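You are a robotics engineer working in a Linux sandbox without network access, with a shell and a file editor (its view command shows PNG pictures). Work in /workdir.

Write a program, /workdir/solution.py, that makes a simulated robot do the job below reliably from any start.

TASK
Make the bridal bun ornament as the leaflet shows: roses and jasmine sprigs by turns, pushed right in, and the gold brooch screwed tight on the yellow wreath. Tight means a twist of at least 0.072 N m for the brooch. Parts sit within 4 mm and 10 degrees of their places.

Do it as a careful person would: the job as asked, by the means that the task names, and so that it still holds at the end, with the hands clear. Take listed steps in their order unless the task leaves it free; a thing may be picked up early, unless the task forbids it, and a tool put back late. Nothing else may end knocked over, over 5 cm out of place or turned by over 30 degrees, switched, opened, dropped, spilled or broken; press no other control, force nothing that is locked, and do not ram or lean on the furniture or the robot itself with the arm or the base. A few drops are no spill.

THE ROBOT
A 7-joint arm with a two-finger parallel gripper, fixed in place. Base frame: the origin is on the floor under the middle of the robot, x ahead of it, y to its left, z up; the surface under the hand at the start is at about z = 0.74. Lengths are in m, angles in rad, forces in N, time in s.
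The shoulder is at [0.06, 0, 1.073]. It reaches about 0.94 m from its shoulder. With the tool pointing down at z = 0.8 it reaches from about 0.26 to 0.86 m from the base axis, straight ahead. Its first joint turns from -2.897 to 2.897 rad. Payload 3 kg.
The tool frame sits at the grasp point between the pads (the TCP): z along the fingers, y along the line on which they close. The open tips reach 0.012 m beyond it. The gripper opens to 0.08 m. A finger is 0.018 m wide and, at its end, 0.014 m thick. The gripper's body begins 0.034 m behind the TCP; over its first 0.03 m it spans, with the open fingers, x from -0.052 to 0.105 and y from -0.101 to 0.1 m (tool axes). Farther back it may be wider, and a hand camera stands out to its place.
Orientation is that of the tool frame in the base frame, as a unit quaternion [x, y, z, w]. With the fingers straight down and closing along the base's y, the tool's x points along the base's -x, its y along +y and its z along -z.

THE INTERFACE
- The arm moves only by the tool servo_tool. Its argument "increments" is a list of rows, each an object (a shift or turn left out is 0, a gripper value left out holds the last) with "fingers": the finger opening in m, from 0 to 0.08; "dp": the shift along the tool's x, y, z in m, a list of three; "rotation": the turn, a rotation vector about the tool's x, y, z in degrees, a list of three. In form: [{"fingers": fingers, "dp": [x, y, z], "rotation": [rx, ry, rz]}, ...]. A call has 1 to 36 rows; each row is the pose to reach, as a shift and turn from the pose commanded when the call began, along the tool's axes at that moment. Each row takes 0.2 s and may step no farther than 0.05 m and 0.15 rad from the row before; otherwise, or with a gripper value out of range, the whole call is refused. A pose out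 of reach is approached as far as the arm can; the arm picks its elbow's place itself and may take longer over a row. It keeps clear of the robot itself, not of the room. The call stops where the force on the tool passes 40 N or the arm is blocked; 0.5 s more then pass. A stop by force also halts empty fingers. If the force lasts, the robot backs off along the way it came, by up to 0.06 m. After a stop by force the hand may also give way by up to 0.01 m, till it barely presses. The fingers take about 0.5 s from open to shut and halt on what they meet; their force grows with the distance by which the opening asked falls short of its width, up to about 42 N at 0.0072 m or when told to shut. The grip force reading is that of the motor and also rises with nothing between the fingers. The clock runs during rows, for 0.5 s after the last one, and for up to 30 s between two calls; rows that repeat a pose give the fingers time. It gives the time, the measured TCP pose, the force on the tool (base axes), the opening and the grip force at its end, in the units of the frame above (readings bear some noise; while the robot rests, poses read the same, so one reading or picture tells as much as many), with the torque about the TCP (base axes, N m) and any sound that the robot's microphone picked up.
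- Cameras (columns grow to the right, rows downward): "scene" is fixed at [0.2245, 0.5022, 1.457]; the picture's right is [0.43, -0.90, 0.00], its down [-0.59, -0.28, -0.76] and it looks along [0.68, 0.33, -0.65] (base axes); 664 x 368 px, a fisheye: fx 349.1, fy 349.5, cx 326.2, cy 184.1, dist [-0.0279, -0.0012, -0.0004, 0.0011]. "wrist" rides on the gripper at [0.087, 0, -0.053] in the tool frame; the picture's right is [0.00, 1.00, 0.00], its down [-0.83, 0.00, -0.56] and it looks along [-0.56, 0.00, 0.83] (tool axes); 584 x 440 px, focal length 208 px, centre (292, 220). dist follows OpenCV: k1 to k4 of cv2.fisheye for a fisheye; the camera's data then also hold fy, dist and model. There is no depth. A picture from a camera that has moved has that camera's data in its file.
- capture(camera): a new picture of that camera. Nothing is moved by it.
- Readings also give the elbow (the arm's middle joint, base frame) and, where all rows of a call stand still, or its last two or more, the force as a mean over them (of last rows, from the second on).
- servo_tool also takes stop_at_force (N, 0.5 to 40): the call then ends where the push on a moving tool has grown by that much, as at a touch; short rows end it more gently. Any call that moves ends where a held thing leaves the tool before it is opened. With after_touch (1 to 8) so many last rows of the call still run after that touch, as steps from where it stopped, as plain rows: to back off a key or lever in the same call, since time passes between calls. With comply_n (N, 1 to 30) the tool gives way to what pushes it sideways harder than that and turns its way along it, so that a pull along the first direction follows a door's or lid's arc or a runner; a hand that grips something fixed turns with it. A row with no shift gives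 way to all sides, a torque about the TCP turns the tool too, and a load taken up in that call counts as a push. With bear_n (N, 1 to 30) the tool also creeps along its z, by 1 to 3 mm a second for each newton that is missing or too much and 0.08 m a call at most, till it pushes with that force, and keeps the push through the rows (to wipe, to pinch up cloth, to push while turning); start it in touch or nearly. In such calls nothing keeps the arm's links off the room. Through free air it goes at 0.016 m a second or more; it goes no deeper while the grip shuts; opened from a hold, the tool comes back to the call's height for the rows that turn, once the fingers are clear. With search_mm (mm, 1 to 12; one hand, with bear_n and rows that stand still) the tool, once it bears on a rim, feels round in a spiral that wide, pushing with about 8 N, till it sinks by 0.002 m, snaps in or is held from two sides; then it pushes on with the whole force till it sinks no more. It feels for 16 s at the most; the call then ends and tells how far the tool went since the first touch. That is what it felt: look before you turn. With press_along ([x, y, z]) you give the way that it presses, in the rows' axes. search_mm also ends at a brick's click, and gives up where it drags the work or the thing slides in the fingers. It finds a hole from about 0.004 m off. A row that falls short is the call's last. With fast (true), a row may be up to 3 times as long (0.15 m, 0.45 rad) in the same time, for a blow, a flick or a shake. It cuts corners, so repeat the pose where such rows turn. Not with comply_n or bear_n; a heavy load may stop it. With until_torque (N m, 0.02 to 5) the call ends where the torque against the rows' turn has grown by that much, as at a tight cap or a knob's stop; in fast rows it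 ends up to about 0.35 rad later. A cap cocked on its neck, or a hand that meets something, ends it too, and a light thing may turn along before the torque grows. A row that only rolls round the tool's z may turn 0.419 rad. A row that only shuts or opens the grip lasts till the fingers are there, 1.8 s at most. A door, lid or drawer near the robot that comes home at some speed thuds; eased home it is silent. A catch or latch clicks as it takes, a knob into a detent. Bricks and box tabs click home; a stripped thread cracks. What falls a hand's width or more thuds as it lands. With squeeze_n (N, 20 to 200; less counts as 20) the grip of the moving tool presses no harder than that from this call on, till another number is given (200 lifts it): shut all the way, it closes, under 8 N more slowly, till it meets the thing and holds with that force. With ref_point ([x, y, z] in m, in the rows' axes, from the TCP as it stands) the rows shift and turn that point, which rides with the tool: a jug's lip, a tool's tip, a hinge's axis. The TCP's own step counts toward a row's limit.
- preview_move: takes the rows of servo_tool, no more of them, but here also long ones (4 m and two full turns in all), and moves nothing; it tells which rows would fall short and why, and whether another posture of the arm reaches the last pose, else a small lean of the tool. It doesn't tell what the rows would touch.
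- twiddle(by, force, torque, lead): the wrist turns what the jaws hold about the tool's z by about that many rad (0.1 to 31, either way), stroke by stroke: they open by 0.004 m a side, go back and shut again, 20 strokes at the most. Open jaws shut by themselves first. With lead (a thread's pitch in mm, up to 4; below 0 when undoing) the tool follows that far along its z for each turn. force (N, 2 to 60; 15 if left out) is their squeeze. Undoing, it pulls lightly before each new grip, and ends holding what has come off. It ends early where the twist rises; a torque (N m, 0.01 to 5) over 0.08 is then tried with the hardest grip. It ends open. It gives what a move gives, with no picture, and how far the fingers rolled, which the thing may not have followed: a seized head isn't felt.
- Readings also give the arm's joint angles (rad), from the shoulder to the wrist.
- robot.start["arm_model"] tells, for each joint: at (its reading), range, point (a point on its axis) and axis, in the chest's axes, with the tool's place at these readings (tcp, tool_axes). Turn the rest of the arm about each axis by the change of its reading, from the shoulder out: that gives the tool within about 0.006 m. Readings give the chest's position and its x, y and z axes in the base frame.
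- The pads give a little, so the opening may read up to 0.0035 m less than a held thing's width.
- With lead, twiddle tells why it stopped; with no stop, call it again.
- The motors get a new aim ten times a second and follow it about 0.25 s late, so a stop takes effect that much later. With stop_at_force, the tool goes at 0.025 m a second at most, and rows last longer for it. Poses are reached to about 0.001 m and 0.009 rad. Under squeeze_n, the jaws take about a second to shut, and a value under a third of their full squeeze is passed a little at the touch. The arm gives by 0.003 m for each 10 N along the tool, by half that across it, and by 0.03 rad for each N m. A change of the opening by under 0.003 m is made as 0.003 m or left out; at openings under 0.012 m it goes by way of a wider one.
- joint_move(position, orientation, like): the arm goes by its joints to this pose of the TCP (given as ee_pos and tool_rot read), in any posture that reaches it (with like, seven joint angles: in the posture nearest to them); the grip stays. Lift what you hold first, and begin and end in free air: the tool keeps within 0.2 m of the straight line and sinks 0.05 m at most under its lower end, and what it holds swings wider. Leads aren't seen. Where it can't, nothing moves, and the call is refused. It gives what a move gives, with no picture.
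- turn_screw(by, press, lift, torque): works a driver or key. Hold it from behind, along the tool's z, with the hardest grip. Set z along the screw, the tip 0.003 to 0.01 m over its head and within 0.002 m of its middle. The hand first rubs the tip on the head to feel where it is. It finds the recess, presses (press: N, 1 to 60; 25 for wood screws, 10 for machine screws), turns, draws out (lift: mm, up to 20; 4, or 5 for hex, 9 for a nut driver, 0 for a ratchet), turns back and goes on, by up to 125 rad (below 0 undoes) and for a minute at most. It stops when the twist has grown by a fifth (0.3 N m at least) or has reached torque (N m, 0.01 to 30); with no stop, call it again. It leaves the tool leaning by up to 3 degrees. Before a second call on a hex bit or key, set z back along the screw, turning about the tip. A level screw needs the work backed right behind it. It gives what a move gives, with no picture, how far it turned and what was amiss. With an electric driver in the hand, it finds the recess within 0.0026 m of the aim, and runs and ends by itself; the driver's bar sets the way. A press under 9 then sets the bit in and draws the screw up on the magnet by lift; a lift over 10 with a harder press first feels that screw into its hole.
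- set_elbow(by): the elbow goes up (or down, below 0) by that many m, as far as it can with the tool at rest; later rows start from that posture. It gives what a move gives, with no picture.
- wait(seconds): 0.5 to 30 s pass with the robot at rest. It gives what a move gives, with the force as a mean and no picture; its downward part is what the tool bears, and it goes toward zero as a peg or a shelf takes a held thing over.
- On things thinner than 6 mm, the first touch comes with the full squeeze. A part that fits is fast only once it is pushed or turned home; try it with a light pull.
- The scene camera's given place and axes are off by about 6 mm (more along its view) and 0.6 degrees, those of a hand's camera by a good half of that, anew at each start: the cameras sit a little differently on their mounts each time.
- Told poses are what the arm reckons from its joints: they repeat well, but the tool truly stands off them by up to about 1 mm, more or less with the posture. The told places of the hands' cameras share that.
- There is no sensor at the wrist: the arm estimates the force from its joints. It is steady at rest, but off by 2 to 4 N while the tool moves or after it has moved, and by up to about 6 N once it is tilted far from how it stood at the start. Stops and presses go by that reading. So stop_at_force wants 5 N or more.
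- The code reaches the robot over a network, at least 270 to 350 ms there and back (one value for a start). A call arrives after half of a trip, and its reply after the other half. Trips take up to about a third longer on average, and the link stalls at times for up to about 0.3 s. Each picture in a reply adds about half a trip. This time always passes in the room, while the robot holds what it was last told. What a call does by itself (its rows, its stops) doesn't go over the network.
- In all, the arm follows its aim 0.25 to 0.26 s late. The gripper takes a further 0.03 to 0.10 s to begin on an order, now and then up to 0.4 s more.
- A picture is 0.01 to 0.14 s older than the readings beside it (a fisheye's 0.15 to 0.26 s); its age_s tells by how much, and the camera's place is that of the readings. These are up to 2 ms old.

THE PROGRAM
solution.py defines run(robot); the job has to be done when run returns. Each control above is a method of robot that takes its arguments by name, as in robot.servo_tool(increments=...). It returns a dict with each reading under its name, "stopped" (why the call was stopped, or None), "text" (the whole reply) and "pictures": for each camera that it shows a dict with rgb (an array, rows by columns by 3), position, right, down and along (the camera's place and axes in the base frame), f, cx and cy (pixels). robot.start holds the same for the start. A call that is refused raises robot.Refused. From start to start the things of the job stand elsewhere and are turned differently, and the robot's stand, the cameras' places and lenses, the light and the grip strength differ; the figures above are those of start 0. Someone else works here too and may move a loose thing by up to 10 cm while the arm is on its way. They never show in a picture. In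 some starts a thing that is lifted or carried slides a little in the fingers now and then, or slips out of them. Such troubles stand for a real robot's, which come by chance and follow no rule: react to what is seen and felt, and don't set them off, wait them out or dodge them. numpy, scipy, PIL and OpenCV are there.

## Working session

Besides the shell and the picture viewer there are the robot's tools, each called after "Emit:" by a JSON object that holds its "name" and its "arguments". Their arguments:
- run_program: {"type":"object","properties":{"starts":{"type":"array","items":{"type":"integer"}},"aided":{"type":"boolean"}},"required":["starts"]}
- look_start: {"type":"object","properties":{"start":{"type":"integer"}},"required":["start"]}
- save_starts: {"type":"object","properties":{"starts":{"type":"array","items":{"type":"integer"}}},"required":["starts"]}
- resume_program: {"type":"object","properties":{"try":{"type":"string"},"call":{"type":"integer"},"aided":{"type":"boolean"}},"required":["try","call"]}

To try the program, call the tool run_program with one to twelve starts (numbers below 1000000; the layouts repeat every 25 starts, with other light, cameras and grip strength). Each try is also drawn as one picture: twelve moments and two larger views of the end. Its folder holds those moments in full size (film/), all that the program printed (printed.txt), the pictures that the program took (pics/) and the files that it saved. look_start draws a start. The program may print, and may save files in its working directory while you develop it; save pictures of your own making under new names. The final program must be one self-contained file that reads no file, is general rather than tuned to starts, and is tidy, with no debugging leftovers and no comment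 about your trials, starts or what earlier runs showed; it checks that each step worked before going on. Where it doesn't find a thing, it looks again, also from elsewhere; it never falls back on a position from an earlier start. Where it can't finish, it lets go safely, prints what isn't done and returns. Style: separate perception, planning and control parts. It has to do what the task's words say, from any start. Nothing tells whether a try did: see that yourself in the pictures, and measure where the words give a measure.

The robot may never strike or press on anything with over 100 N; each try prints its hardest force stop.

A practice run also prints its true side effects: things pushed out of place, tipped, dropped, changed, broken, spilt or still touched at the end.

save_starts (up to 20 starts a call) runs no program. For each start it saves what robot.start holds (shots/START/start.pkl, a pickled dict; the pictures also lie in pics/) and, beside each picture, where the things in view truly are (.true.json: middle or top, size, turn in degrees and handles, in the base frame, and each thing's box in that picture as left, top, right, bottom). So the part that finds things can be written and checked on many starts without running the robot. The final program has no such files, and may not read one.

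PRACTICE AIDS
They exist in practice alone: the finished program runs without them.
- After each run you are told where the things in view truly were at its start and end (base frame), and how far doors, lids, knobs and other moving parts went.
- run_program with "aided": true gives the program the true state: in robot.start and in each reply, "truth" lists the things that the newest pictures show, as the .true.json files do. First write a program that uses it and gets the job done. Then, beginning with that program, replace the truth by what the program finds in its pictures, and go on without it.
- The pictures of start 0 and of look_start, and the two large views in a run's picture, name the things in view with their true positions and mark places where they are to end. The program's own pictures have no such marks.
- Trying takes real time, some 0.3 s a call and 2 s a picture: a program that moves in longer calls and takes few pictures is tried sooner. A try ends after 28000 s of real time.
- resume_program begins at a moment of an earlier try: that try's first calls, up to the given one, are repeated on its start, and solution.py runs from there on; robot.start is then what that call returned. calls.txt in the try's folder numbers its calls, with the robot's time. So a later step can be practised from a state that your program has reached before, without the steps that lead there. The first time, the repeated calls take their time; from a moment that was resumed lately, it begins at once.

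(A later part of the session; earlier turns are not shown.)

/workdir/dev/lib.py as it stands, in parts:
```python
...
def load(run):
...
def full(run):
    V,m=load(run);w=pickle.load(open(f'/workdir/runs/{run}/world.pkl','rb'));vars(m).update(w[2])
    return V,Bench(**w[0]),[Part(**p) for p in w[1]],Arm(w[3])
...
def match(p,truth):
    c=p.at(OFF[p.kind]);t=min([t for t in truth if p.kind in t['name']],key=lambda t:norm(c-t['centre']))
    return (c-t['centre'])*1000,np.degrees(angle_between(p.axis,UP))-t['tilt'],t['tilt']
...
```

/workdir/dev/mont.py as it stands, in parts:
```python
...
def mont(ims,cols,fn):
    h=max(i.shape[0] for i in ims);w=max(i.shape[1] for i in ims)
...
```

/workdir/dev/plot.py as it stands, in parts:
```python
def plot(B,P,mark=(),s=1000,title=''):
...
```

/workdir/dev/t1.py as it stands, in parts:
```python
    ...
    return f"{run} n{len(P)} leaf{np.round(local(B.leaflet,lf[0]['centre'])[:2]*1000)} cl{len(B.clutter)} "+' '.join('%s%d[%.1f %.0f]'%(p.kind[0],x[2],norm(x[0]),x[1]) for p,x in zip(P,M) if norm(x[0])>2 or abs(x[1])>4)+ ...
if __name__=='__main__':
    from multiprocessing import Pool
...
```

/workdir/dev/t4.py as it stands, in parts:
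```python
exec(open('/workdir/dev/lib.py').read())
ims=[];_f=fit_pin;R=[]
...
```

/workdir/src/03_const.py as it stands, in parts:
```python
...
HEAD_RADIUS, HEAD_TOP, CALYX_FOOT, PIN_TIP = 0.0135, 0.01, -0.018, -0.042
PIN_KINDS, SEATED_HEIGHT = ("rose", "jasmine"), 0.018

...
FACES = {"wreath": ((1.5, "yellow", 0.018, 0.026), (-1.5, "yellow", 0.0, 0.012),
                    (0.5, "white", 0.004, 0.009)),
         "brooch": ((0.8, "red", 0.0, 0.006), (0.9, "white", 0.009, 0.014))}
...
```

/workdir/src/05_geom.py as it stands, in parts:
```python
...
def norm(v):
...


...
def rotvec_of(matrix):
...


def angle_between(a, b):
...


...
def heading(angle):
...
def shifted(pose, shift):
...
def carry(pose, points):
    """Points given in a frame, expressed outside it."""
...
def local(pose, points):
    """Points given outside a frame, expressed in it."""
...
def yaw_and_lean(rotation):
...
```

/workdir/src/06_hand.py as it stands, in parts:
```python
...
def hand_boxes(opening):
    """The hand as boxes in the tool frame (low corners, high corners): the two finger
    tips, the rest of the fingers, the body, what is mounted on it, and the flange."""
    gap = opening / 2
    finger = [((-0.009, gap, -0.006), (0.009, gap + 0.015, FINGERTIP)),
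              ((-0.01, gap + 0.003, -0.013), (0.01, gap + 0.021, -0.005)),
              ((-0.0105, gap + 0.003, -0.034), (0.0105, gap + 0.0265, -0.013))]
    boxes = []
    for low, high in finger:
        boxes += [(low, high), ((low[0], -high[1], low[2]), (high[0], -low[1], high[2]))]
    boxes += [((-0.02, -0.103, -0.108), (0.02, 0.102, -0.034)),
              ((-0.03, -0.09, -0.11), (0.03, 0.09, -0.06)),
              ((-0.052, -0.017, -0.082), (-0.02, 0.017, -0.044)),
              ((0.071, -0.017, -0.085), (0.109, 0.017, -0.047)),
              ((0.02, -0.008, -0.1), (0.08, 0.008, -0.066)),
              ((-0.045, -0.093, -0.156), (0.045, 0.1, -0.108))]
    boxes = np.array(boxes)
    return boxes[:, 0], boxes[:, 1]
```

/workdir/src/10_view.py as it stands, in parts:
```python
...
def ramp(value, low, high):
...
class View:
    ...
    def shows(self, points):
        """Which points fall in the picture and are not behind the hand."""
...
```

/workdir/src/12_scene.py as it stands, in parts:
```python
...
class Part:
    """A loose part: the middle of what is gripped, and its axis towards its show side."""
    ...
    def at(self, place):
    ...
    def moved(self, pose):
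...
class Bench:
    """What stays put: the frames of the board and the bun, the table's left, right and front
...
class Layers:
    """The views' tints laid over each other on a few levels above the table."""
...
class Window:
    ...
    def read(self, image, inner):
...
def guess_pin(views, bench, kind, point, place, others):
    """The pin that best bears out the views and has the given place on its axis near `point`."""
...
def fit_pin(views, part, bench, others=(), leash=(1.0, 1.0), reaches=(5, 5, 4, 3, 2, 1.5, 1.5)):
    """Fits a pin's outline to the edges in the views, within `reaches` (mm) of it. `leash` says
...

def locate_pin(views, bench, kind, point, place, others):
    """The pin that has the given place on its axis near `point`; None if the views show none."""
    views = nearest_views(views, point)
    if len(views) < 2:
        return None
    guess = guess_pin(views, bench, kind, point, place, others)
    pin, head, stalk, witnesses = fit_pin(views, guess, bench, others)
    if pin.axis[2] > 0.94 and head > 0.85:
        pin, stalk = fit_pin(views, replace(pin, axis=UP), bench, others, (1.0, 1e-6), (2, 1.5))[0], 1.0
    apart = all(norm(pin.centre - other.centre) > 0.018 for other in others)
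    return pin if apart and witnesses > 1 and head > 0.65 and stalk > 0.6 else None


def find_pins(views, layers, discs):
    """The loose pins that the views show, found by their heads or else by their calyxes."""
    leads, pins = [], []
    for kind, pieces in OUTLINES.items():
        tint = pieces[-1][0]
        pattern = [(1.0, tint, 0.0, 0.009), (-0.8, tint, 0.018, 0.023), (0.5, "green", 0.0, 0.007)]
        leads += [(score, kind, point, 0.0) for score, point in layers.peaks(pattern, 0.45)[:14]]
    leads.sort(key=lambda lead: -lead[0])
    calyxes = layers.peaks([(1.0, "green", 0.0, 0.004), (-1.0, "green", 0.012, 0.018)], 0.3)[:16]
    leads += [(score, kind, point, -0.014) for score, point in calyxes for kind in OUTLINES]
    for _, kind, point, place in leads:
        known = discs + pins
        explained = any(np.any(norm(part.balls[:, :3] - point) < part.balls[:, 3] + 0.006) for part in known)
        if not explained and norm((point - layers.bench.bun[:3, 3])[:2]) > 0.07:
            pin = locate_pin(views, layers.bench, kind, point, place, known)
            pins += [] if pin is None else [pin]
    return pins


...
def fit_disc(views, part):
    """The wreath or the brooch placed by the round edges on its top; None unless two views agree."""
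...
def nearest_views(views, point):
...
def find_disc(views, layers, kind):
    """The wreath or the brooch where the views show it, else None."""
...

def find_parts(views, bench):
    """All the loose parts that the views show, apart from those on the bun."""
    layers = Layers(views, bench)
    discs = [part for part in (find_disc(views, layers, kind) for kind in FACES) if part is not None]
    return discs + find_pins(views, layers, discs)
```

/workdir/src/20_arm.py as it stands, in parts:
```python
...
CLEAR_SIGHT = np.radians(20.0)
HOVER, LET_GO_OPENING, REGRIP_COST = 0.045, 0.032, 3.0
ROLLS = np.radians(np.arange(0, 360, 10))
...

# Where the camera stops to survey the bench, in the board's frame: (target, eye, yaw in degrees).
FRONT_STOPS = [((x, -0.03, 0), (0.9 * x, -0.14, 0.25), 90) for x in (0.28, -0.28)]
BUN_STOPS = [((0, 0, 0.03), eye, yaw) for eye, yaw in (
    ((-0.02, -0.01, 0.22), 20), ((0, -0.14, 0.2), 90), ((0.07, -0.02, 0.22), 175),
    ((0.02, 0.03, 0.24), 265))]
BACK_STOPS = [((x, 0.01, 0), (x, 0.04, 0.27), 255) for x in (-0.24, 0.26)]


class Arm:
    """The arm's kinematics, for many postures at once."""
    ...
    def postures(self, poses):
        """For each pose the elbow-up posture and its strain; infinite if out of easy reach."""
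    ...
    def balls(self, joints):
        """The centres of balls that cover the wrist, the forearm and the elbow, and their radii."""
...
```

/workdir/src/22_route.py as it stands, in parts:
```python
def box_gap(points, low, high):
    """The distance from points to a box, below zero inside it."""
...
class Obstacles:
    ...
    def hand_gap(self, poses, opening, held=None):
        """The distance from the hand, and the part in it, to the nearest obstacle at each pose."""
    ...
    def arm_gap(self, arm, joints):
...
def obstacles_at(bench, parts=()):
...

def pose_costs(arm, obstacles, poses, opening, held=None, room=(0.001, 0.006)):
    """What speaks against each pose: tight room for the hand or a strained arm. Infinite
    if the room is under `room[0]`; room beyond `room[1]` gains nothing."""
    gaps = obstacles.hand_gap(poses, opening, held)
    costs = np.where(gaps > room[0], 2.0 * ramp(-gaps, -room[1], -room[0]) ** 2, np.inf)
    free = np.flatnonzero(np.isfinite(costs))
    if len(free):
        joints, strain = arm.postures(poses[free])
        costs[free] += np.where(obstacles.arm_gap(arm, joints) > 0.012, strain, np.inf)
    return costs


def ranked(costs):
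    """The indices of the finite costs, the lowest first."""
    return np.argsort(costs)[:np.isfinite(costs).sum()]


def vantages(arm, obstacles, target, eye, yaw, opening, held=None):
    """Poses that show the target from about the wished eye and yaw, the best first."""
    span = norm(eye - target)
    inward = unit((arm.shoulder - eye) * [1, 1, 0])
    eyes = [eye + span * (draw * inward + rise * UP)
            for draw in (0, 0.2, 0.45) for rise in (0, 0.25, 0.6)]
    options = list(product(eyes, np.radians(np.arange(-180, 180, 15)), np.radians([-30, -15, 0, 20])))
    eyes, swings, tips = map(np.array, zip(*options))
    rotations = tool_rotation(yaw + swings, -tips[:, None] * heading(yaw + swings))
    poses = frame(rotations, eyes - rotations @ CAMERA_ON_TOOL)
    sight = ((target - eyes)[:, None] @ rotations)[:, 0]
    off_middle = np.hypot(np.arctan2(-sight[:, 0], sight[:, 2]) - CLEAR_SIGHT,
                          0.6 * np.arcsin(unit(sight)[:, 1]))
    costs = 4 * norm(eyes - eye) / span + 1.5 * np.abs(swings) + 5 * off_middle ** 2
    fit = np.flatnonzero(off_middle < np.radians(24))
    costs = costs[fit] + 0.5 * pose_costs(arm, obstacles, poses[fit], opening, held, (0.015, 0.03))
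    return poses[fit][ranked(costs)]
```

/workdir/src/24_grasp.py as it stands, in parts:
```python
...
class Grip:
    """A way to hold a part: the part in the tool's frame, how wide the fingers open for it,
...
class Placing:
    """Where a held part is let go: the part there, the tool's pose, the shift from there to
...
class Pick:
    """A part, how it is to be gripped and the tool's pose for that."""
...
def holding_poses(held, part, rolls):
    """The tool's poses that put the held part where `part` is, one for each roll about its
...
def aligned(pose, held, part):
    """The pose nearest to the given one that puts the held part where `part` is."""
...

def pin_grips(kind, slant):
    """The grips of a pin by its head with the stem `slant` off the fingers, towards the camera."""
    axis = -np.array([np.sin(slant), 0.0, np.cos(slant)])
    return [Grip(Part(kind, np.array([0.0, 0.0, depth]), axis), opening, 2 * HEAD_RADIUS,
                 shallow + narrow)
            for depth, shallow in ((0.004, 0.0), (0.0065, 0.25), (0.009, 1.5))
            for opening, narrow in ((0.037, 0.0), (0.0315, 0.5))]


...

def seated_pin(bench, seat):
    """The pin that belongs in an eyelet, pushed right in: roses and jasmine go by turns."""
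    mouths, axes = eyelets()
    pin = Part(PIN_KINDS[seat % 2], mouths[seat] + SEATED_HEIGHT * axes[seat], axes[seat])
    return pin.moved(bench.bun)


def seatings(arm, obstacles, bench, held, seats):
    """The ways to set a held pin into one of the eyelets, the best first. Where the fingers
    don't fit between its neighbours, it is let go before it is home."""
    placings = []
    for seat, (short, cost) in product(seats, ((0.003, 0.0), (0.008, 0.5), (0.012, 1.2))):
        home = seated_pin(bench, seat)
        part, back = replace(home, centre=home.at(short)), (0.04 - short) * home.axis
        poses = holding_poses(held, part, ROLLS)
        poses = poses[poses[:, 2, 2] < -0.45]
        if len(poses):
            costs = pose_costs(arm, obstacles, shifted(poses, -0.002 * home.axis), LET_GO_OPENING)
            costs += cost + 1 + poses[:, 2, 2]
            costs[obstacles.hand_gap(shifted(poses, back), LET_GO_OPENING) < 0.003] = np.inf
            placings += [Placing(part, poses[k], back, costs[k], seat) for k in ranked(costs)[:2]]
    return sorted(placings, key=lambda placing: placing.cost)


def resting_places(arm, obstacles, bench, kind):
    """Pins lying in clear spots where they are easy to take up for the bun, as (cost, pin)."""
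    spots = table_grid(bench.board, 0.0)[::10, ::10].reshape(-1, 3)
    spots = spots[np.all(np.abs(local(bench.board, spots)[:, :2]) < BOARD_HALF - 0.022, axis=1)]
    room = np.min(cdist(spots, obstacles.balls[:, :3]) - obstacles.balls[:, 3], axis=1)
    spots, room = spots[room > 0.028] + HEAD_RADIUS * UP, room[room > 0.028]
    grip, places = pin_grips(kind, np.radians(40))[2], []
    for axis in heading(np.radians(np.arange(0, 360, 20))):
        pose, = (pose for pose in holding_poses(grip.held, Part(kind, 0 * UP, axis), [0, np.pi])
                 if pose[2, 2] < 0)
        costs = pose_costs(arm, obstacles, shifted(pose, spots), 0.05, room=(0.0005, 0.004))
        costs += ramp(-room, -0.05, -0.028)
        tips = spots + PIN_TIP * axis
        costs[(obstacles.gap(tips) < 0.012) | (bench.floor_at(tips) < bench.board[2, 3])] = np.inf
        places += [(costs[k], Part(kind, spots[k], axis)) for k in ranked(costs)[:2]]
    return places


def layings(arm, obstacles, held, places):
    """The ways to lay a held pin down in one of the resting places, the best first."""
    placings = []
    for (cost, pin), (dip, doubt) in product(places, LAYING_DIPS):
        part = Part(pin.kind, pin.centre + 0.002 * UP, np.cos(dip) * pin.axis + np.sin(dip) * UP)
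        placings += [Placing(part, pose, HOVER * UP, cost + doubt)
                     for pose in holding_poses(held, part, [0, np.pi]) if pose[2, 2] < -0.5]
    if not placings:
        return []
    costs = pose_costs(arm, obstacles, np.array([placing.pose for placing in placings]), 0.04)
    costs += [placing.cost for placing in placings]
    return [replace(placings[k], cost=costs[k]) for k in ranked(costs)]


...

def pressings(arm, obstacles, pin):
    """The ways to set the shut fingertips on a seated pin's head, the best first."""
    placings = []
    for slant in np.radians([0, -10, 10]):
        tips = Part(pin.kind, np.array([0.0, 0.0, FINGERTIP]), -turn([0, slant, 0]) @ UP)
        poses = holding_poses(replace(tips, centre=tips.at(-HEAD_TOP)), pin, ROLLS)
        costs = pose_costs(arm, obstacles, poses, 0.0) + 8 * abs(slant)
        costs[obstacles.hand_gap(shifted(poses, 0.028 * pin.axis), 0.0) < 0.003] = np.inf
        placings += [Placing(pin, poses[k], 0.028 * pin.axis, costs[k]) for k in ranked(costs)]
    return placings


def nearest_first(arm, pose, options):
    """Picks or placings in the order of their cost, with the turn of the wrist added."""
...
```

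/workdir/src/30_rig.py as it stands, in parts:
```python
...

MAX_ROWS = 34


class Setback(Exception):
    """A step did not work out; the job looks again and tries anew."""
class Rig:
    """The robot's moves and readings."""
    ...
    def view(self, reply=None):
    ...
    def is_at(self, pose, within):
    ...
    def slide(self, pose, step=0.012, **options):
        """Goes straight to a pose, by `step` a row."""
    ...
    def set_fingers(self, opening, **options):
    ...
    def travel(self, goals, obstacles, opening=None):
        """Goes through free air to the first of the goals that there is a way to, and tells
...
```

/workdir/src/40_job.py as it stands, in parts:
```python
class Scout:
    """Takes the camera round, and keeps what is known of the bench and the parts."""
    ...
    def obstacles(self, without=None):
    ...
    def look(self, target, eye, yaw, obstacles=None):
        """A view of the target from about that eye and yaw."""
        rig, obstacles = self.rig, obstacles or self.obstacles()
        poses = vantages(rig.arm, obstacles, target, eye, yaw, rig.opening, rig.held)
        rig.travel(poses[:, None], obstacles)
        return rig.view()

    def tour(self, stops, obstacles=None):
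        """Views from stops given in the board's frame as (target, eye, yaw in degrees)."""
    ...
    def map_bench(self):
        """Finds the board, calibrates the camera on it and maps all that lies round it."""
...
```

```bash
cd /workdir && python - <<'E'
p='/workdir/src/24_grasp.py';s=open(p).read()
a=s.index("def pin_grips(");b=s.index("def seated_pin(")
s=s[:a]+'''def pin_grips(kind, slant, skew=0.0, by_stem=False):
    """The grips of a pin whose stem points `slant` off the fingers, towards the camera, and
    `skew` towards one finger: deep and shallow ones, with more and with less room."""
    axis = -np.array([np.sin(slant) * np.cos(skew), np.sin(skew), np.cos(slant) * np.cos(skew)])
    place, width, depths, openings = STEM_GRIP if by_stem else HEAD_GRIP
    low, high = hand_boxes(width + 0.002)
    grips = []
    for depth, shallow in depths:
        held = Part(kind, depth * UP - place * axis, axis)
        if all(np.all(box_gap(held.balls[:, :3], *box) > held.balls[:, 3] - 1e-4) for box in zip(low, high)):
            grips += [Grip(held, opening, width, shallow + narrow + 5 * abs(skew))
                      for opening, narrow in openings]
    return grips


def picks_of(arm, obstacles, part, grips):
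    """The picks of a part with these grips that there is room and reach for, the best first."""
    picks = []
    for opening in {grip.opening for grip in grips}:
        tries = []
        for grip in (grip for grip in grips if grip.opening == opening):
            poses = holding_poses(grip.held, part, FINE_ROLLS)
            tries += [(grip, pose) for pose in poses[(poses[:, 2, 2] < -0.5) & (np.abs(poses[:, 2, 1]) < 0.36)]]
        if tries:
            poses = np.array([pose for _, pose in tries])
            costs = pose_costs(arm, obstacles, poses, opening, (0.0005, 0.004), HOVER * UP)
            costs += 4 * np.abs(poses[:, 2, 1]) + [grip.cost for grip, _ in tries]
            picks += [Pick(part, *tries[k], costs[k]) for k in ranked(costs)]
    return sorted(picks, key=lambda pick: pick.cost)


'''+s[b:]
s=s.replace('''            costs = pose_costs(arm, obstacles, shifted(poses, -0.002 * home.axis), LET_GO_OPENING)
            costs += cost + 1 + poses[:, 2, 2]
            costs[obstacles.hand_gap(shifted(poses, back), LET_GO_OPENING) < 0.003] = np.inf
''','''            costs = pose_costs(arm, obstacles, poses, LET_GO_OPENING, (0.002, 0.007), back)
            costs += cost + 1 + poses[:, 2, 2]
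''')
s=s.replace("0.05, room=(0.0005, 0.004))","0.05, (0.0005, 0.004))")
s=s.replace('''        costs = pose_costs(arm, obstacles, poses, 0.0) + 8 * abs(slant)
        costs[obstacles.hand_gap(shifted(poses, 0.028 * pin.axis), 0.0) < 0.003] = np.inf
        placings += [Placing(pin, poses[k], 0.028 * pin.axis, costs[k]) for k in ranked(costs)]
''','''        costs = pose_costs(arm, obstacles, poses, 0.0, (0.002, 0.007), back) + 8 * abs(slant)
        placings += [Placing(pin, poses[k], back, costs[k]) for k in ranked(costs)]
''').replace('''    placings = []
    for slant in np.radians([0, -10, 10]):''','''    placings, back = [], 0.022 * pin.axis
    for slant in np.radians([0, -10, 10, -20, 20]):''')
a=s.index("def layings(");b=s.index("def pressings(")
s=s[:a]+'''def layings(arm, obstacles, grip, places):
    """The ways to lay a held pin down in one of the resting places, the best first."""
    placings = []
    for (cost, pin), (dip, height, doubt) in product(places, LAYING_DIPS):
        part = Part(pin.kind, pin.centre + (height - HEAD_RADIUS) * UP,
                    np.cos(dip) * pin.axis + np.sin(dip) * UP)
        placings += [Placing(part, pose, HOVER * UP, cost + doubt)
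                     for pose in holding_poses(grip.held, part, [0, np.pi]) if pose[2, 2] < -0.5]
    if not placings:
        return []
    poses = np.array([placing.pose for placing in placings])
    costs = pose_costs(arm, obstacles, poses, grip.width + 0.012, (0.001, 0.005))
    costs += [placing.cost for placing in placings]
    return [replace(placings[k], cost=costs[k]) for k in ranked(costs)]


def can_seat(grip):
    """Whether a grip leaves a pin's stem free and holds it squarely, pointing ahead."""
    return grip.width > HEAD_RADIUS and abs(grip.held.axis[1]) < 0.2 and grip.held.axis[2] < -0.3


def plan_pin(arm, obstacles, bench, pin, seats, makeshift):
    """The picks of a pin, costed with the best that can follow each: setting it into an
    eyelet, or else laying it down for a better grip. Makeshift grips are askew or by the stem."""
    @lru_cache(maxsize=None)
    def places():
        return resting_places(arm, obstacles, bench, pin.kind)

    styles = MAKESHIFT_STYLES if makeshift else MAKESHIFT_STYLES[:1]
    grips = [grip for slant, style in product(SLANTS, styles) for grip in pin_grips(pin.kind, slant, *style)]
    plans, sequels, best = [], {}, np.inf
    for pick in picks_of(arm, obstacles, pin, grips):
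        grip = pick.grip
        key = (grip.width, *grip.held.axis)
        if key not in sequels and pick.cost < best + 1:
            follow, extra = seatings(arm, obstacles, bench, grip.held, seats) if can_seat(grip) else [], 0.0
            if not follow and pick.cost + REGRIP_COST < best + 1:
                follow, extra = layings(arm, obstacles, grip, places()), REGRIP_COST
            sequels[key] = follow[0].cost + extra if follow else np.inf
        cost = pick.cost + sequels.get(key, np.inf)
        if np.isfinite(cost):
            plans.append(replace(pick, cost=cost))
            best = min(best, cost)
    return sorted(plans, key=lambda pick: pick.cost)


'''+s[b:]
open(p,'w').write(s)
p='/workdir/src/22_route.py';s=open(p).read()
a=s.index("def pose_costs(");b=s.index("def ranked(")
s=s[:a]+'''def pose_costs(arm, obstacles, poses, opening, room, back=None, held=None):
    """What speaks against each pose: tight room for the hand, there or on the straight way
    `back`, or a strained arm. Infinite if the room is under `room[0]`; room beyond `room[1]`
    gains nothing."""
    gaps = obstacles.hand_gap(poses, opening, held)
    for share in () if back is None else (0.15, 0.3, 0.6, 1.0):
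        free = gaps > room[0]
        gaps[free] = np.minimum(gaps[free], obstacles.hand_gap(shifted(poses[free], share * back), opening))
    costs = np.where(gaps > room[0], 2.0 * ramp(-gaps, -room[1], -room[0]) ** 2, np.inf)
    free = np.flatnonzero(np.isfinite(costs))
    if len(free):
        joints, strain = arm.postures(poses[free])
        costs[free] += np.where(obstacles.arm_gap(arm, joints) > 0.012, strain, np.inf)
    return costs


'''+s[b:]
s=s.replace("opening, held, (0.015, 0.03))","opening, (0.015, 0.03), held=held)")
open(p,'w').write(s)
p='/workdir/src/20_arm.py';s=open(p).read()
a=s.index("ROLLS = ");b=s.index("\n# Where the camera")
s=s[:a]+'''ROLLS, FINE_ROLLS = np.radians(np.arange(0, 360, 10)), np.radians(np.arange(0, 360, 5))
SLANTS = np.radians([*range(-170, 181, 10), 35, 45, 55])

# Grips of a pin: the place gripped, its width, then its depths between the fingers and the
# fingers' openings, each with a cost. The styles are (skew, by the stem).
HEAD_GRIP = (0.0, 0.027, ((0.004, 0.0), (0.0065, 0.25), (0.009, 1.5)), ((0.037, 0.0), (0.032, 0.5)))
STEM_GRIP = (-0.032, 0.004, ((0.006, 1.0), (0.0095, 2.0)), ((0.018, 0.0), (0.012, 0.3)))
MAKESHIFT_STYLES = ((0.0, False), (0.0, True), *((skew, False) for skew in np.radians([-30, -15, 15, 30])))

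# How a pin may be laid down: its stem's dip, its head's height over the board and a cost.
LAYING_DIPS = tuple(zip(np.radians([15, 0, -10, -20, -48, -90]), (0.0155, 0.015, 0.0155, 0.0155, 0.015, 0.012),
                        (0.0, 0.1, 0.3, 1.5, 4.0, 6.0)))
'''+s[b:]
open(p,'w').write(s)
p='/workdir/src/06_hand.py';s=open(p).read()
s=s.replace('''              ((0.071, -0.017, -0.085), (0.109, 0.017, -0.047)),
''','''              ((0.073, -0.017, -0.085), (0.097, 0.017, -0.049)),
              ((0.097, -0.017, -0.085), (0.109, 0.017, -0.055)),
''')
open(p,'w').write(s)
E
cat > dev/t3.py <<'E'
exec(open('/workdir/dev/lib.py').read());exec(open('/workdir/dev/plot.py').read())
def world(run):
    w=pickle.load(open(f'/workdir/runs/{run}/world.pkl','rb'))
    return Bench(**w[0]),[Part(**p) for p in w[1]],Arm(w[3])
def gname(g): return ('S' if g.width<.01 else 'a')+'%.0f'%np.degrees(np.arctan2(-g.held.axis[0],-g.held.axis[2]))+('k%.0f'%np.degrees(np.arcsin(-g.held.axis[1])) if abs(g.held.axis[1])>.1 else '')
def one(run):
    B,P,arm=world(run);t0=time.time();s=run[9:]+' ';P0=list(P);stuck=[]
    for kind in PIN_KINDS:
        fit=[seated_pin(B,k) for k in range(0,10,2)] if kind=='jasmine' else []
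        for mk in (0,1,1):
            for p in [p for p in P if p.kind==kind]:
                pl=plan_pin(arm,obstacles_at(B,[q for q in P if q is not p]+fit),B,p,range(PIN_KINDS.index(kind),10,2),mk)
                if pl and (mk or pl[0].cost<7): P.remove(p);s+='%s%.0f:%s,%.1f '%(kind[0],np.degrees(angle_between(p.axis,UP)),gname(pl[0].grip),pl[0].cost) if pl[0].cost>5 else '. ' if pl[0].cost<3 else 'o '
        stuck+=[p for p in P if p.kind==kind];P=[p for p in P if p.kind!=kind]
    return s+'STUCK '*len(stuck)+'%.0fs'%(time.time()-t0),plot(B,P0,stuck,700,run[9:]) if stuck else None
if __name__=='__main__':
    from multiprocessing import Pool
    ims=[]
    for s,im in Pool(2).imap(one,sys.argv[1:]):
        print(s,flush=True);ims+=[] if im is None else [im]
    if ims: mont(ims,2,'m1.png')
E
OMP_NUM_THREADS=1 OPENBLAS_NUM_THREADS=1 python dev/t3.py $(cat dev/all.txt)
```

```text
0 . . . r89:a-70k-15,6.1 r180:S120,5.8 . o j179:S-160,5.6 j72:a90,7.1 j90:S100,6.4 15s
1 . . r71:a-70k15,8.5 r179:S120,5.9 r180:S-140,5.6 o j176:S-160,7.2 o o o 16s
2 . . r92:a80k-15,8.7 r93:S80,5.0 o j87:a55,5.1 j88:a80,5.5 o j179:S-160,5.6 9s
3 . o o . . . . . j90:a-100k-30,9.0 STUCK 13s
4 . . o . r139:a-110,5.5 o . o . j177:S130,5.7 9s
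5 o . o o r72:a-110k-15,8.0 . . j88:a90k-15,5.7 j178:S130,5.4 STUCK 10s
6 . . . . r139:S-120,5.4 . j89:a-120k15,6.0 j178:S140,5.7 j91:a-80k-15,6.4 j88:a-90k15,5.8 15s
7 . r178:a-160,6.1 r73:S-70,7.2 o o . . j83:a55,5.7 j179:S-160,5.5 j92:a-90k15,5.2 14s
8 . o r90:a60k-15,8.7 r92:S90,5.5 r91:a90k30,6.6 o o . j139:S100,5.0 j70:a35k-30,11.2 11s
9 . . o o r180:S-140,5.5 . o . o j72:a30k30,11.7 16s
10 o r90:a90,6.4 r180:a-160,6.8 r89:S90,5.3 o o o . o j88:S90,5.1 8s
11 . o . . j179:a-160,7.0 . . . j89:a80k-30,6.6 STUCK 15s
12 . o . . o j179:a-160,6.6 j180:a-160,6.3 o j91:S70,5.1 j88:a90k15,5.1 9s
13 . . r90:a90,5.1 . r90:S-90,5.5 o . o j180:S-150,5.7 j89:a-110k-15,6.4 12s
14 o . r139:a-130,5.5 r180:S-140,6.2 r179:S-160,6.9 o j179:S130,5.6 o STUCK STUCK 14s
15 . r90:a-90,5.7 r91:a90k-15,5.3 r179:S120,5.7 r139:a120,5.3 . . j89:S70,5.5 j53:a20k15,8.8 j89:a-100k15,9.5 15s
16 . o o o . . j91:S70,5.1 j96:a-70k15,5.5 STUCK STUCK 13s
17 . . o r180:a-160,6.5 r180:a-160,6.6 . o o j89:S80,8.0 j89:S-100,9.1 10s
18 . o o r179:S-140,5.9 r180:S-140,5.7 . . j91:a80,6.4 j57:a-70,6.9 j88:S100,5.5 15s
19 . o . o r139:S90,5.4 . j180:a-160,6.7 . o j90:a90k30,6.4 11s
20 r89:a-110,5.3 o . r89:S-100,9.6 r132:S-160,6.9 . o o j89:a-100k15,7.8 j180:S120,5.5 9s
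21 . o o r138:a-140,5.1 r139:S-130,5.4 j179:S130,5.6 j89:a90k15,5.2 j138:S140,7.8 o j82:a-100k-30,10.4 12s
22 o o . r90:a-90k30,6.3 . . j179:S140,5.6 j88:a-100k-15,6.7 j87:S-60,7.9 STUCK 17s
23 . o . . r72:a80k30,10.9 j138:a-140,5.4 . o . o 9s
24 r92:a-100,6.6 . r59:a-60k-30,7.1 r180:S-140,6.2 r180:S-140,5.9 o j90:a90,5.1 o j138:S90,5.1 j87:a90k-30,8.5 10s
```

View /workdir/pics/m1.png

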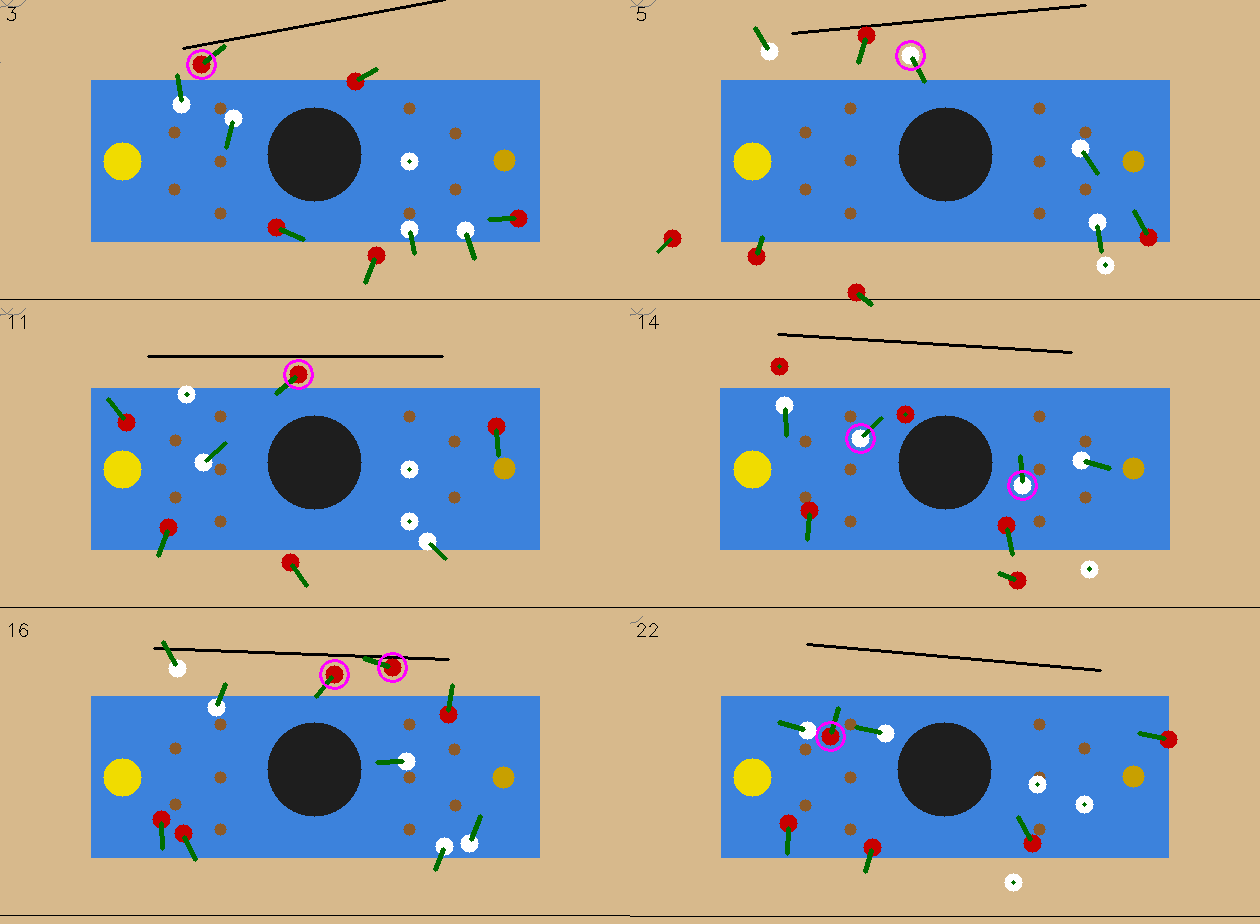

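```bash
cd /workdir && python - <<'E'
p='/workdir/src/12_scene.py';s=open(p).read()
a=s.index("def locate_pin(");b=s.index("def find_pins(")
s=s[:a]+'''def confirm_pin(views, bench, guess, others):
    """The pin that the views show near the guess; None if they show none."""
    pin, head, stalk, witnesses = fit_pin(views, guess, bench, others)
    if pin.axis[2] > 0.94 and head > 0.8:
        pin, stalk = fit_pin(views, replace(pin, axis=UP), bench, others, (1.0, 1e-6), (2, 1.5))[0], 1.0
    apart = all(norm(pin.centre - other.centre) > 0.018 for other in others)
    return pin if apart and witnesses > 1 and head > 0.65 and stalk > 0.6 else None


def locate_pin(views, bench, kind, point, place, others):
    """The pin that has the given place on its axis near `point`; None if the views show none."""
    views = nearest_views(views, point)
    if len(views) < 2:
        return None
    return confirm_pin(views, bench, guess_pin(views, bench, kind, point, place, others), others)


'''+s[b:]
s=s.replace('''def find_pins(views, layers, discs):
    """The loose pins that the views show, found''','''def find_pins(views, layers, others):
    """The further loose pins that the views show, found''').replace("known = discs + pins","known = others + pins")
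a=s.index("def find_parts(")
s=s[:a]+'''def find_parts(views, bench, known=()):
    """The parts that the views show besides the known ones."""
    layers = Layers(views, bench)
    discs = [find_disc(views, layers, kind) for kind in FACES if all(part.kind != kind for part in known)]
    discs = [part for part in discs if part is not None]
    return discs + find_pins(views, layers, [*known, *discs])


def find_again(views, bench, part, others):
    """A known part as the views show it now; None if it is no longer about there."""
    if part.kind in FACES:
        return fit_disc(views, part)
    return (locate_pin(views, bench, part.kind, part.centre, 0.0, others)
            or confirm_pin(views, bench, part, others))
'''
open(p,'w').write(s)
p='/workdir/src/03_const.py';s=open(p).read()
s=s.replace('PIN_KINDS, SEATED','STOCK = {"rose": 5, "jasmine": 5, "wreath": 1, "brooch": 1}\nPIN_KINDS, SEATED')
open(p,'w').write(s)
p='/workdir/src/40_job.py';s=open(p).read()
s=s.replace('''        poses = vantages(rig.arm, obstacles, target, eye, yaw, rig.opening, rig.held)
        rig.travel(poses[:, None], obstacles)
''','''        opening = WIDE_OPEN if rig.held is None else None
        poses = vantages(rig.arm, obstacles, target, eye, yaw, opening or rig.opening, rig.held)
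        rig.travel(poses[:, None], obstacles, opening)
''')
s+='''
    def missing(self):
        """The kinds of which fewer parts are known than there should be."""
        kinds = [part.kind for part in (*self.loose, *self.fitted.values())]
        return [kind for kind, count in STOCK.items() if kinds.count(kind) < count]

    def survey(self):
        """Looks over the whole bench and finds the loose parts anew."""
        views = self.tour(SURVEY_STOPS)
        self.loose = find_parts(views, self.bench, list(self.fitted.values()))

    def close_ups(self, target, yaw, height=0.14):
        """Two near views of a spot, from either side."""
        eye = target + height * UP - 0.04 * heading(yaw)
        eyes = sorted((eye + side * heading(yaw + np.pi / 2) for side in (-0.05, 0.05)),
                      key=lambda eye: norm(eye - carry(self.rig.pose, CAMERA_ON_TOOL)))
        return [self.look(target, eye, yaw) for eye in eyes]

    def inspect(self, part, yaw):
        """Places a part and its neighbours anew from close by, and gives the part."""
        views = self.close_ups(part.centre, yaw)
        near = [other for other in self.loose if norm(other.centre - part.centre) < 0.075
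                and all(view.shows(other.balls[:, :3]).all() for view in views)]
        found = {}
        for old in dict.fromkeys([part, *near]):
            self.loose.remove(old)
            found[old] = find_again(views, self.bench, old, [*self.loose, *self.fitted.values()])
            self.loose += [found[old]] if found[old] else []
        if self.missing():
            self.loose += find_parts(views, self.bench, [*self.loose, *self.fitted.values()])
        if found[part] is None:
            raise Setback(f"the {part.kind} is not where it was")
        return found[part]


class Job:
    """The steps of the job."""

    def __init__(self, robot):
        self.rig = Rig(robot)
        self.scout = Scout(self.rig)

    def free_seats(self, kind):
        return [seat for seat in range(PIN_KINDS.index(kind), 10, 2) if seat not in self.scout.fitted]

    def plan(self, pin, seats):
        """The picks for a pin; makeshift grips only come in where no plain one is good."""
        for makeshift in (False, True):
            picks = plan_pin(self.rig.arm, self.scout.obstacles(pin), self.scout.bench, pin, seats, makeshift)
            if picks and picks[0].cost < GOOD_COST:
                break
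        return nearest_first(self.rig.arm, self.rig.pose, picks[:12])

    def go_to(self, options, obstacles, opening=None):
        """Goes to where the last straight move of the best reachable pick or placing begins."""
        options = nearest_first(self.rig.arm, self.rig.pose, options)
        return options[self.rig.travel([option.way() for option in options], obstacles, opening)]

    def take(self, picks):
        """Grips a part and lifts it."""
        rig, scout = self.rig, self.scout
        pick = self.go_to(picks, scout.obstacles(), picks[0].grip.opening)
        rig.view()
        if not rig.slide(pick.pose, 0.005, fingers=pick.grip.opening, stop_at_force=8) and not rig.is_at(pick.pose, 0.003):
            rig.slide(pick.way()[0])
            raise Setback("the hand met something on its way down")
        rig.set_fingers(0.0, squeeze_n=SQUEEZE)
        if abs(rig.opening - pick.grip.width + 0.0015) > 0.004:
            rig.set_fingers(pick.grip.opening)
            rig.slide(pick.way()[0])
            raise Setback("the fingers missed")
        held = pick.part.moved(np.linalg.inv(rig.pose))
        rig.held = replace(held, centre=held.centre * [1, 0, 1] + pick.grip.held.centre * [0, 1, 0])
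        scout.loose.remove(pick.part)
        self.check_grip()
        rig.slide(pick.way()[0], 0.008)
        self.check_grip()
        return replace(pick.grip, held=rig.held)

    def check_grip(self):
        self.rig.view()

    def let_go(self, opening, back):
        rig = self.rig
        rig.set_fingers(opening)
        part, rig.held = rig.held.moved(rig.pose), None
        rig.slide(shifted(rig.pose, back), 0.008)
        return part

    def lay_down(self, grip):
        rig, scout = self.rig, self.scout
        obstacles = scout.obstacles()
        places = resting_places(rig.arm, obstacles, scout.bench, grip.held.kind)
        placing = self.go_to(layings(rig.arm, obstacles, grip, places)[:40], obstacles)
        self.check_grip()
        rig.slide(aligned(placing.pose, rig.held, placing.part), 0.005, stop_at_force=7)
        scout.loose.append(self.let_go(grip.width + 0.012, placing.back))

    def insert(self, placings):
        rig, scout = self.rig, self.scout
        placing = self.go_to(placings, scout.obstacles())
        home = seated_pin(scout.bench, placing.seat)
        self.check_grip()
        rig.slide(aligned(placing.pose, rig.held, replace(home, centre=home.at(0.028))), 0.005)
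        self.check_grip()
        rig.slide(aligned(placing.pose, rig.held, placing.part), 0.002, stop_at_force=15)
        self.check_grip()
        scout.fitted[placing.seat] = self.let_go(LET_GO_OPENING, placing.back)
        self.press(placing.seat)

    def press(self, seat):
        rig, scout = self.rig, self.scout
        home = seated_pin(scout.bench, seat)
        rig.set_fingers(0.0)
        placing = self.go_to(pressings(rig.arm, scout.obstacles(scout.fitted[seat]), home), scout.obstacles())
        rig.view()
        rig.slide(shifted(placing.pose, -0.016 * home.axis), 0.0025, stop_at_force=28)
        rig.slide(placing.way()[0])
        rig.view()
        scout.fitted[seat] = home

    def advance_pins(self, kind):
        """Takes the easiest pin of a kind and sets it in the bun, or lays it down for a better grip."""
        rig, scout, seats = self.rig, self.scout, self.free_seats(kind)
        plans = [self.plan(pin, seats) for pin in scout.loose if pin.kind == kind]
        pick = min((picks[0] for picks in plans if picks), key=lambda pick: pick.cost)
        pin = scout.inspect(pick.part, yaw_and_lean(pick.pose[:3, :3])[0])
        grip = self.take(self.plan(pin, seats))
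        placings = seatings(rig.arm, scout.obstacles(), scout.bench, grip.held, seats) if can_seat(grip) else []
        if placings:
            self.insert(placings)
        else:
            self.lay_down(grip)
'''
open(p,'w').write(s)
p='/workdir/src/30_rig.py';s=open(p).read()
s=s.replace("MAX_ROWS = 34\n","MAX_ROWS, WIDE_OPEN, SQUEEZE = 34, 0.08, 30\n")
open(p,'w').write(s)
p='/workdir/src/20_arm.py';s=open(p).read()
s=s.replace("REGRIP_COST = 0.045, 0.032, 3.0","REGRIP_COST, GOOD_COST = 0.045, 0.032, 3.0, 4.5")
s=s.replace("for x in (-0.24, 0.26)]\n","for x in (-0.24, 0.26)]\nSURVEY_STOPS = [FRONT_STOPS[0], ((0, -0.03, 0), (0, -0.14, 0.25), 90), FRONT_STOPS[1],\n                BACK_STOPS[0], BUN_STOPS[3], BACK_STOPS[1]]\n")
open(p,'w').write(s)
E
cat > dev/rt.py <<'E'
# runtime dev helpers: loads src, logs views and calls
exec(open('/workdir/dev/lib.py').read())
import traceback
LOG=[];DBG=open('dbg.txt','w')
def dbg(*a): print(*a,file=DBG,flush=True)
_view=Rig.view
def caller(skip=('follow','slide','travel','go_to','look','_v','set_fingers','_note','<listcomp>')):
    f=sys._getframe(1)
    while f.f_code.co_name in skip: f=f.f_back
    return f.f_code.co_name
def _v(self,reply=None):
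    reply=reply or self.robot.capture(camera='wrist')
    v=_view(self,reply)
    o={'pictures':{'wrist':reply['pictures']['wrist']},'truth':reply.get('truth'),'last':{k:x for k,x in self.reply.items() if k not in('truth','pictures')},'held':self.held and (self.held.kind,self.held.centre,self.held.axis)}
    v.n=len(LOG);v.truth=reply.get('truth');LOG.append((caller(),o))
    s=''
    if self.held is not None and v.truth and any(self.held.kind in t['name'] for t in v.truth):
        e,dt,tt=match(self.held.moved(self.pose),v.truth);s=f'held err(tool) {np.round(e@self.pose[:3,:3],1)} dtilt {dt:.0f} tilt {tt}'
    dbg('  view',v.n,caller(),s)
    return v
Rig.view=_v
_n=Rig.note
def _note(self,r):
    _n(self,r)
    extra=[l for l in r.get('text','').split('\n') if l.split(':')[0] not in r and l.strip()] if hasattr(self,'began') else ''
    self.began=1;aim=getattr(self,'aim',None);e=''
    if aim is not None: d=np.linalg.inv(self.pose)@aim;e=f'err {np.round(d[:3,3]*1000,1)} {np.degrees(norm(rotvec_of(d[:3,:3]))):.1f}'
    dbg(f"{r['clock']:.1f} {caller()} w{self.opening*1000:.1f} F{np.round(self.force).astype(int)} {e}",r.get('stopped') or '',extra or '')
Rig.note=_note
_fo=Rig.follow
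def follow(self,poses,*a,**k):
    self.aim=poses[-1]
    try: return _fo(self,poses,*a,**k)
    finally: self.aim=None
Rig.follow=follow
def gname(g): return ('S' if g.width<.01 else 'a')+'%.0f'%np.degrees(np.arctan2(-g.held.axis[0],-g.held.axis[2]))+('k%.0f'%np.degrees(np.arcsin(-g.held.axis[1])) if abs(g.held.axis[1])>.1 else '')
_take=Job.take
def take(self,picks):
    if picks:
        p=picks[0];tr=LOG[-1][1]['truth'];m=match(p.part,tr) if tr else (0,0,round(np.degrees(angle_between(p.part.axis,UP))))
        dbg('TAKE',p.part.kind,np.round(local(self.scout.bench.board,p.part.centre)*1000),gname(p.grip),f'c{p.cost:.1f} err',np.round(m[0],1),round(m[1]),'tilt',m[2])
    return _take(self,picks)
Job.take=take
def save(scout):
    pickle.dump(LOG,open('log.pkl','wb'))
    if scout.bench: pickle.dump(({k:v for k,v in vars(scout.bench).items() if k!='fixtures'},[dict(kind=p.kind,centre=p.centre,axis=p.axis) for p in scout.loose],vars(scout.rig.camera),{k:v for k,v in scout.rig.robot.start.items() if k!='pictures'}),open('world.pkl','wb'))
def judge(bench,truth):
    out=[]
    for k in range(10):
        h=seated_pin(bench,k)
        if any(h.kind in t['name'] for t in truth):
            e,dt,_=match(h,truth)
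            if norm(e)<25: out.append(f'{k}:{-e@h.axis:.1f}/{norm(np.cross(e,h.axis)):.1f}/{dt:.0f}')
    return ' '.join(out)
E
cat > dev/s3.py <<'E'
exec(open('/workdir/dev/rt.py').read())
def run(robot):
    j=Job(robot);s=j.scout
    try:
        s.map_bench()
        for k in ['rose']*4+['jasmine']*3:
            try: j.advance_pins(k)
            except Setback as e:
                dbg('SETBACK',e)
                if j.rig.held: break
                if s.missing(): s.survey()
            dbg('JUDGE',judge(s.bench,LOG[-1][1]['truth']))
    finally: save(s)
E
echo "exec(open('/workdir/dev/s3.py').read())" > solution.py
```

```text
(no output)
```

Emit:
{"name": "run_program", "arguments": {"starts": [4], "aided": true}}

```text
start 4: the program ran to its end; ended at 301 s after 129 calls; force stops 0; side effects: juda jasmine1 broken; juda rose2 broken; juda jasmine3 broken; juda jasmine4 broken; juda rose5 broken; picture: runs/012_start4/film.png
truly, at the start (base frame, m): rose pin middle [0.579, 0.29, 0.765], turned -174.0 degrees; jasmine sprig middle [0.523, 0.411, 0.765], turned 149.0 degrees; rose pin middle [0.359, 0.483, 0.765], turned -105.0 degrees; jasmine sprig middle [0.425, 0.694, 0.765], turned 156.0 degrees; rose pin middle [0.155, 0.803, 0.764], turned 176.0 degrees; jasmine sprig middle [0.364, 0.782, 0.757], turned 154.0 degrees; rose pin middle [0.688, 0.386, 0.765], turned -138.0 degrees; jasmine sprig middle [0.544, 0.366, 0.765], turned -118.0 degrees; rose pin middle [0.419, 0.347, 0.749], turned 2.0 degrees; jasmine sprig middle [0.441, 0.311, 0.766], turned 112.0 degrees; crown wreath middle [0.248, 0.739, 0.768], turned -45.0 degrees; brooch middle [0.634, 0.354, 0.771], turned 135.0 degrees; bun pad middle [0.45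, 0.552, 0.793], turned -45.0 degrees; bun board middle [0.443, 0.544, 0.759], turned -45.0 degrees
truly, at the end (base frame, m): rose pin middle [0.578, 0.292, 0.765], turned -175.0 degrees; jasmine sprig middle [0.523, 0.414, 0.765], turned 148.0 degrees; rose pin middle [0.362, 0.489, 0.758], turned -104.0 degrees; jasmine sprig middle [0.428, 0.698, 0.765], turned 155.0 degrees; rose pin middle [0.155, 0.803, 0.764], turned 176.0 degrees; jasmine sprig middle [0.369, 0.787, 0.757], turned 154.0 degrees; rose pin middle [0.689, 0.386, 0.765], turned -138.0 degrees; jasmine sprig middle [0.544, 0.369, 0.765], turned -118.0 degrees; rose pin middle [0.418, 0.347, 0.749], turned 2.0 degrees; jasmine sprig middle [0.441, 0.311, 0.766], turned 112.0 degrees; crown wreath middle [0.253, 0.745, 0.768], turned -46.0 degrees; brooch middle [0.633, 0.355, 0.771], turned 134.0 degrees; bun pad middle [0.452, 0.554, 0.793], turned -46.0 degrees; bun board middle [0.445, 0.548, 0.759], turned -46.0 degrees; bun ornament leaflet middle [0.651, 0.717, 0.873], turned -47.0 degrees
```

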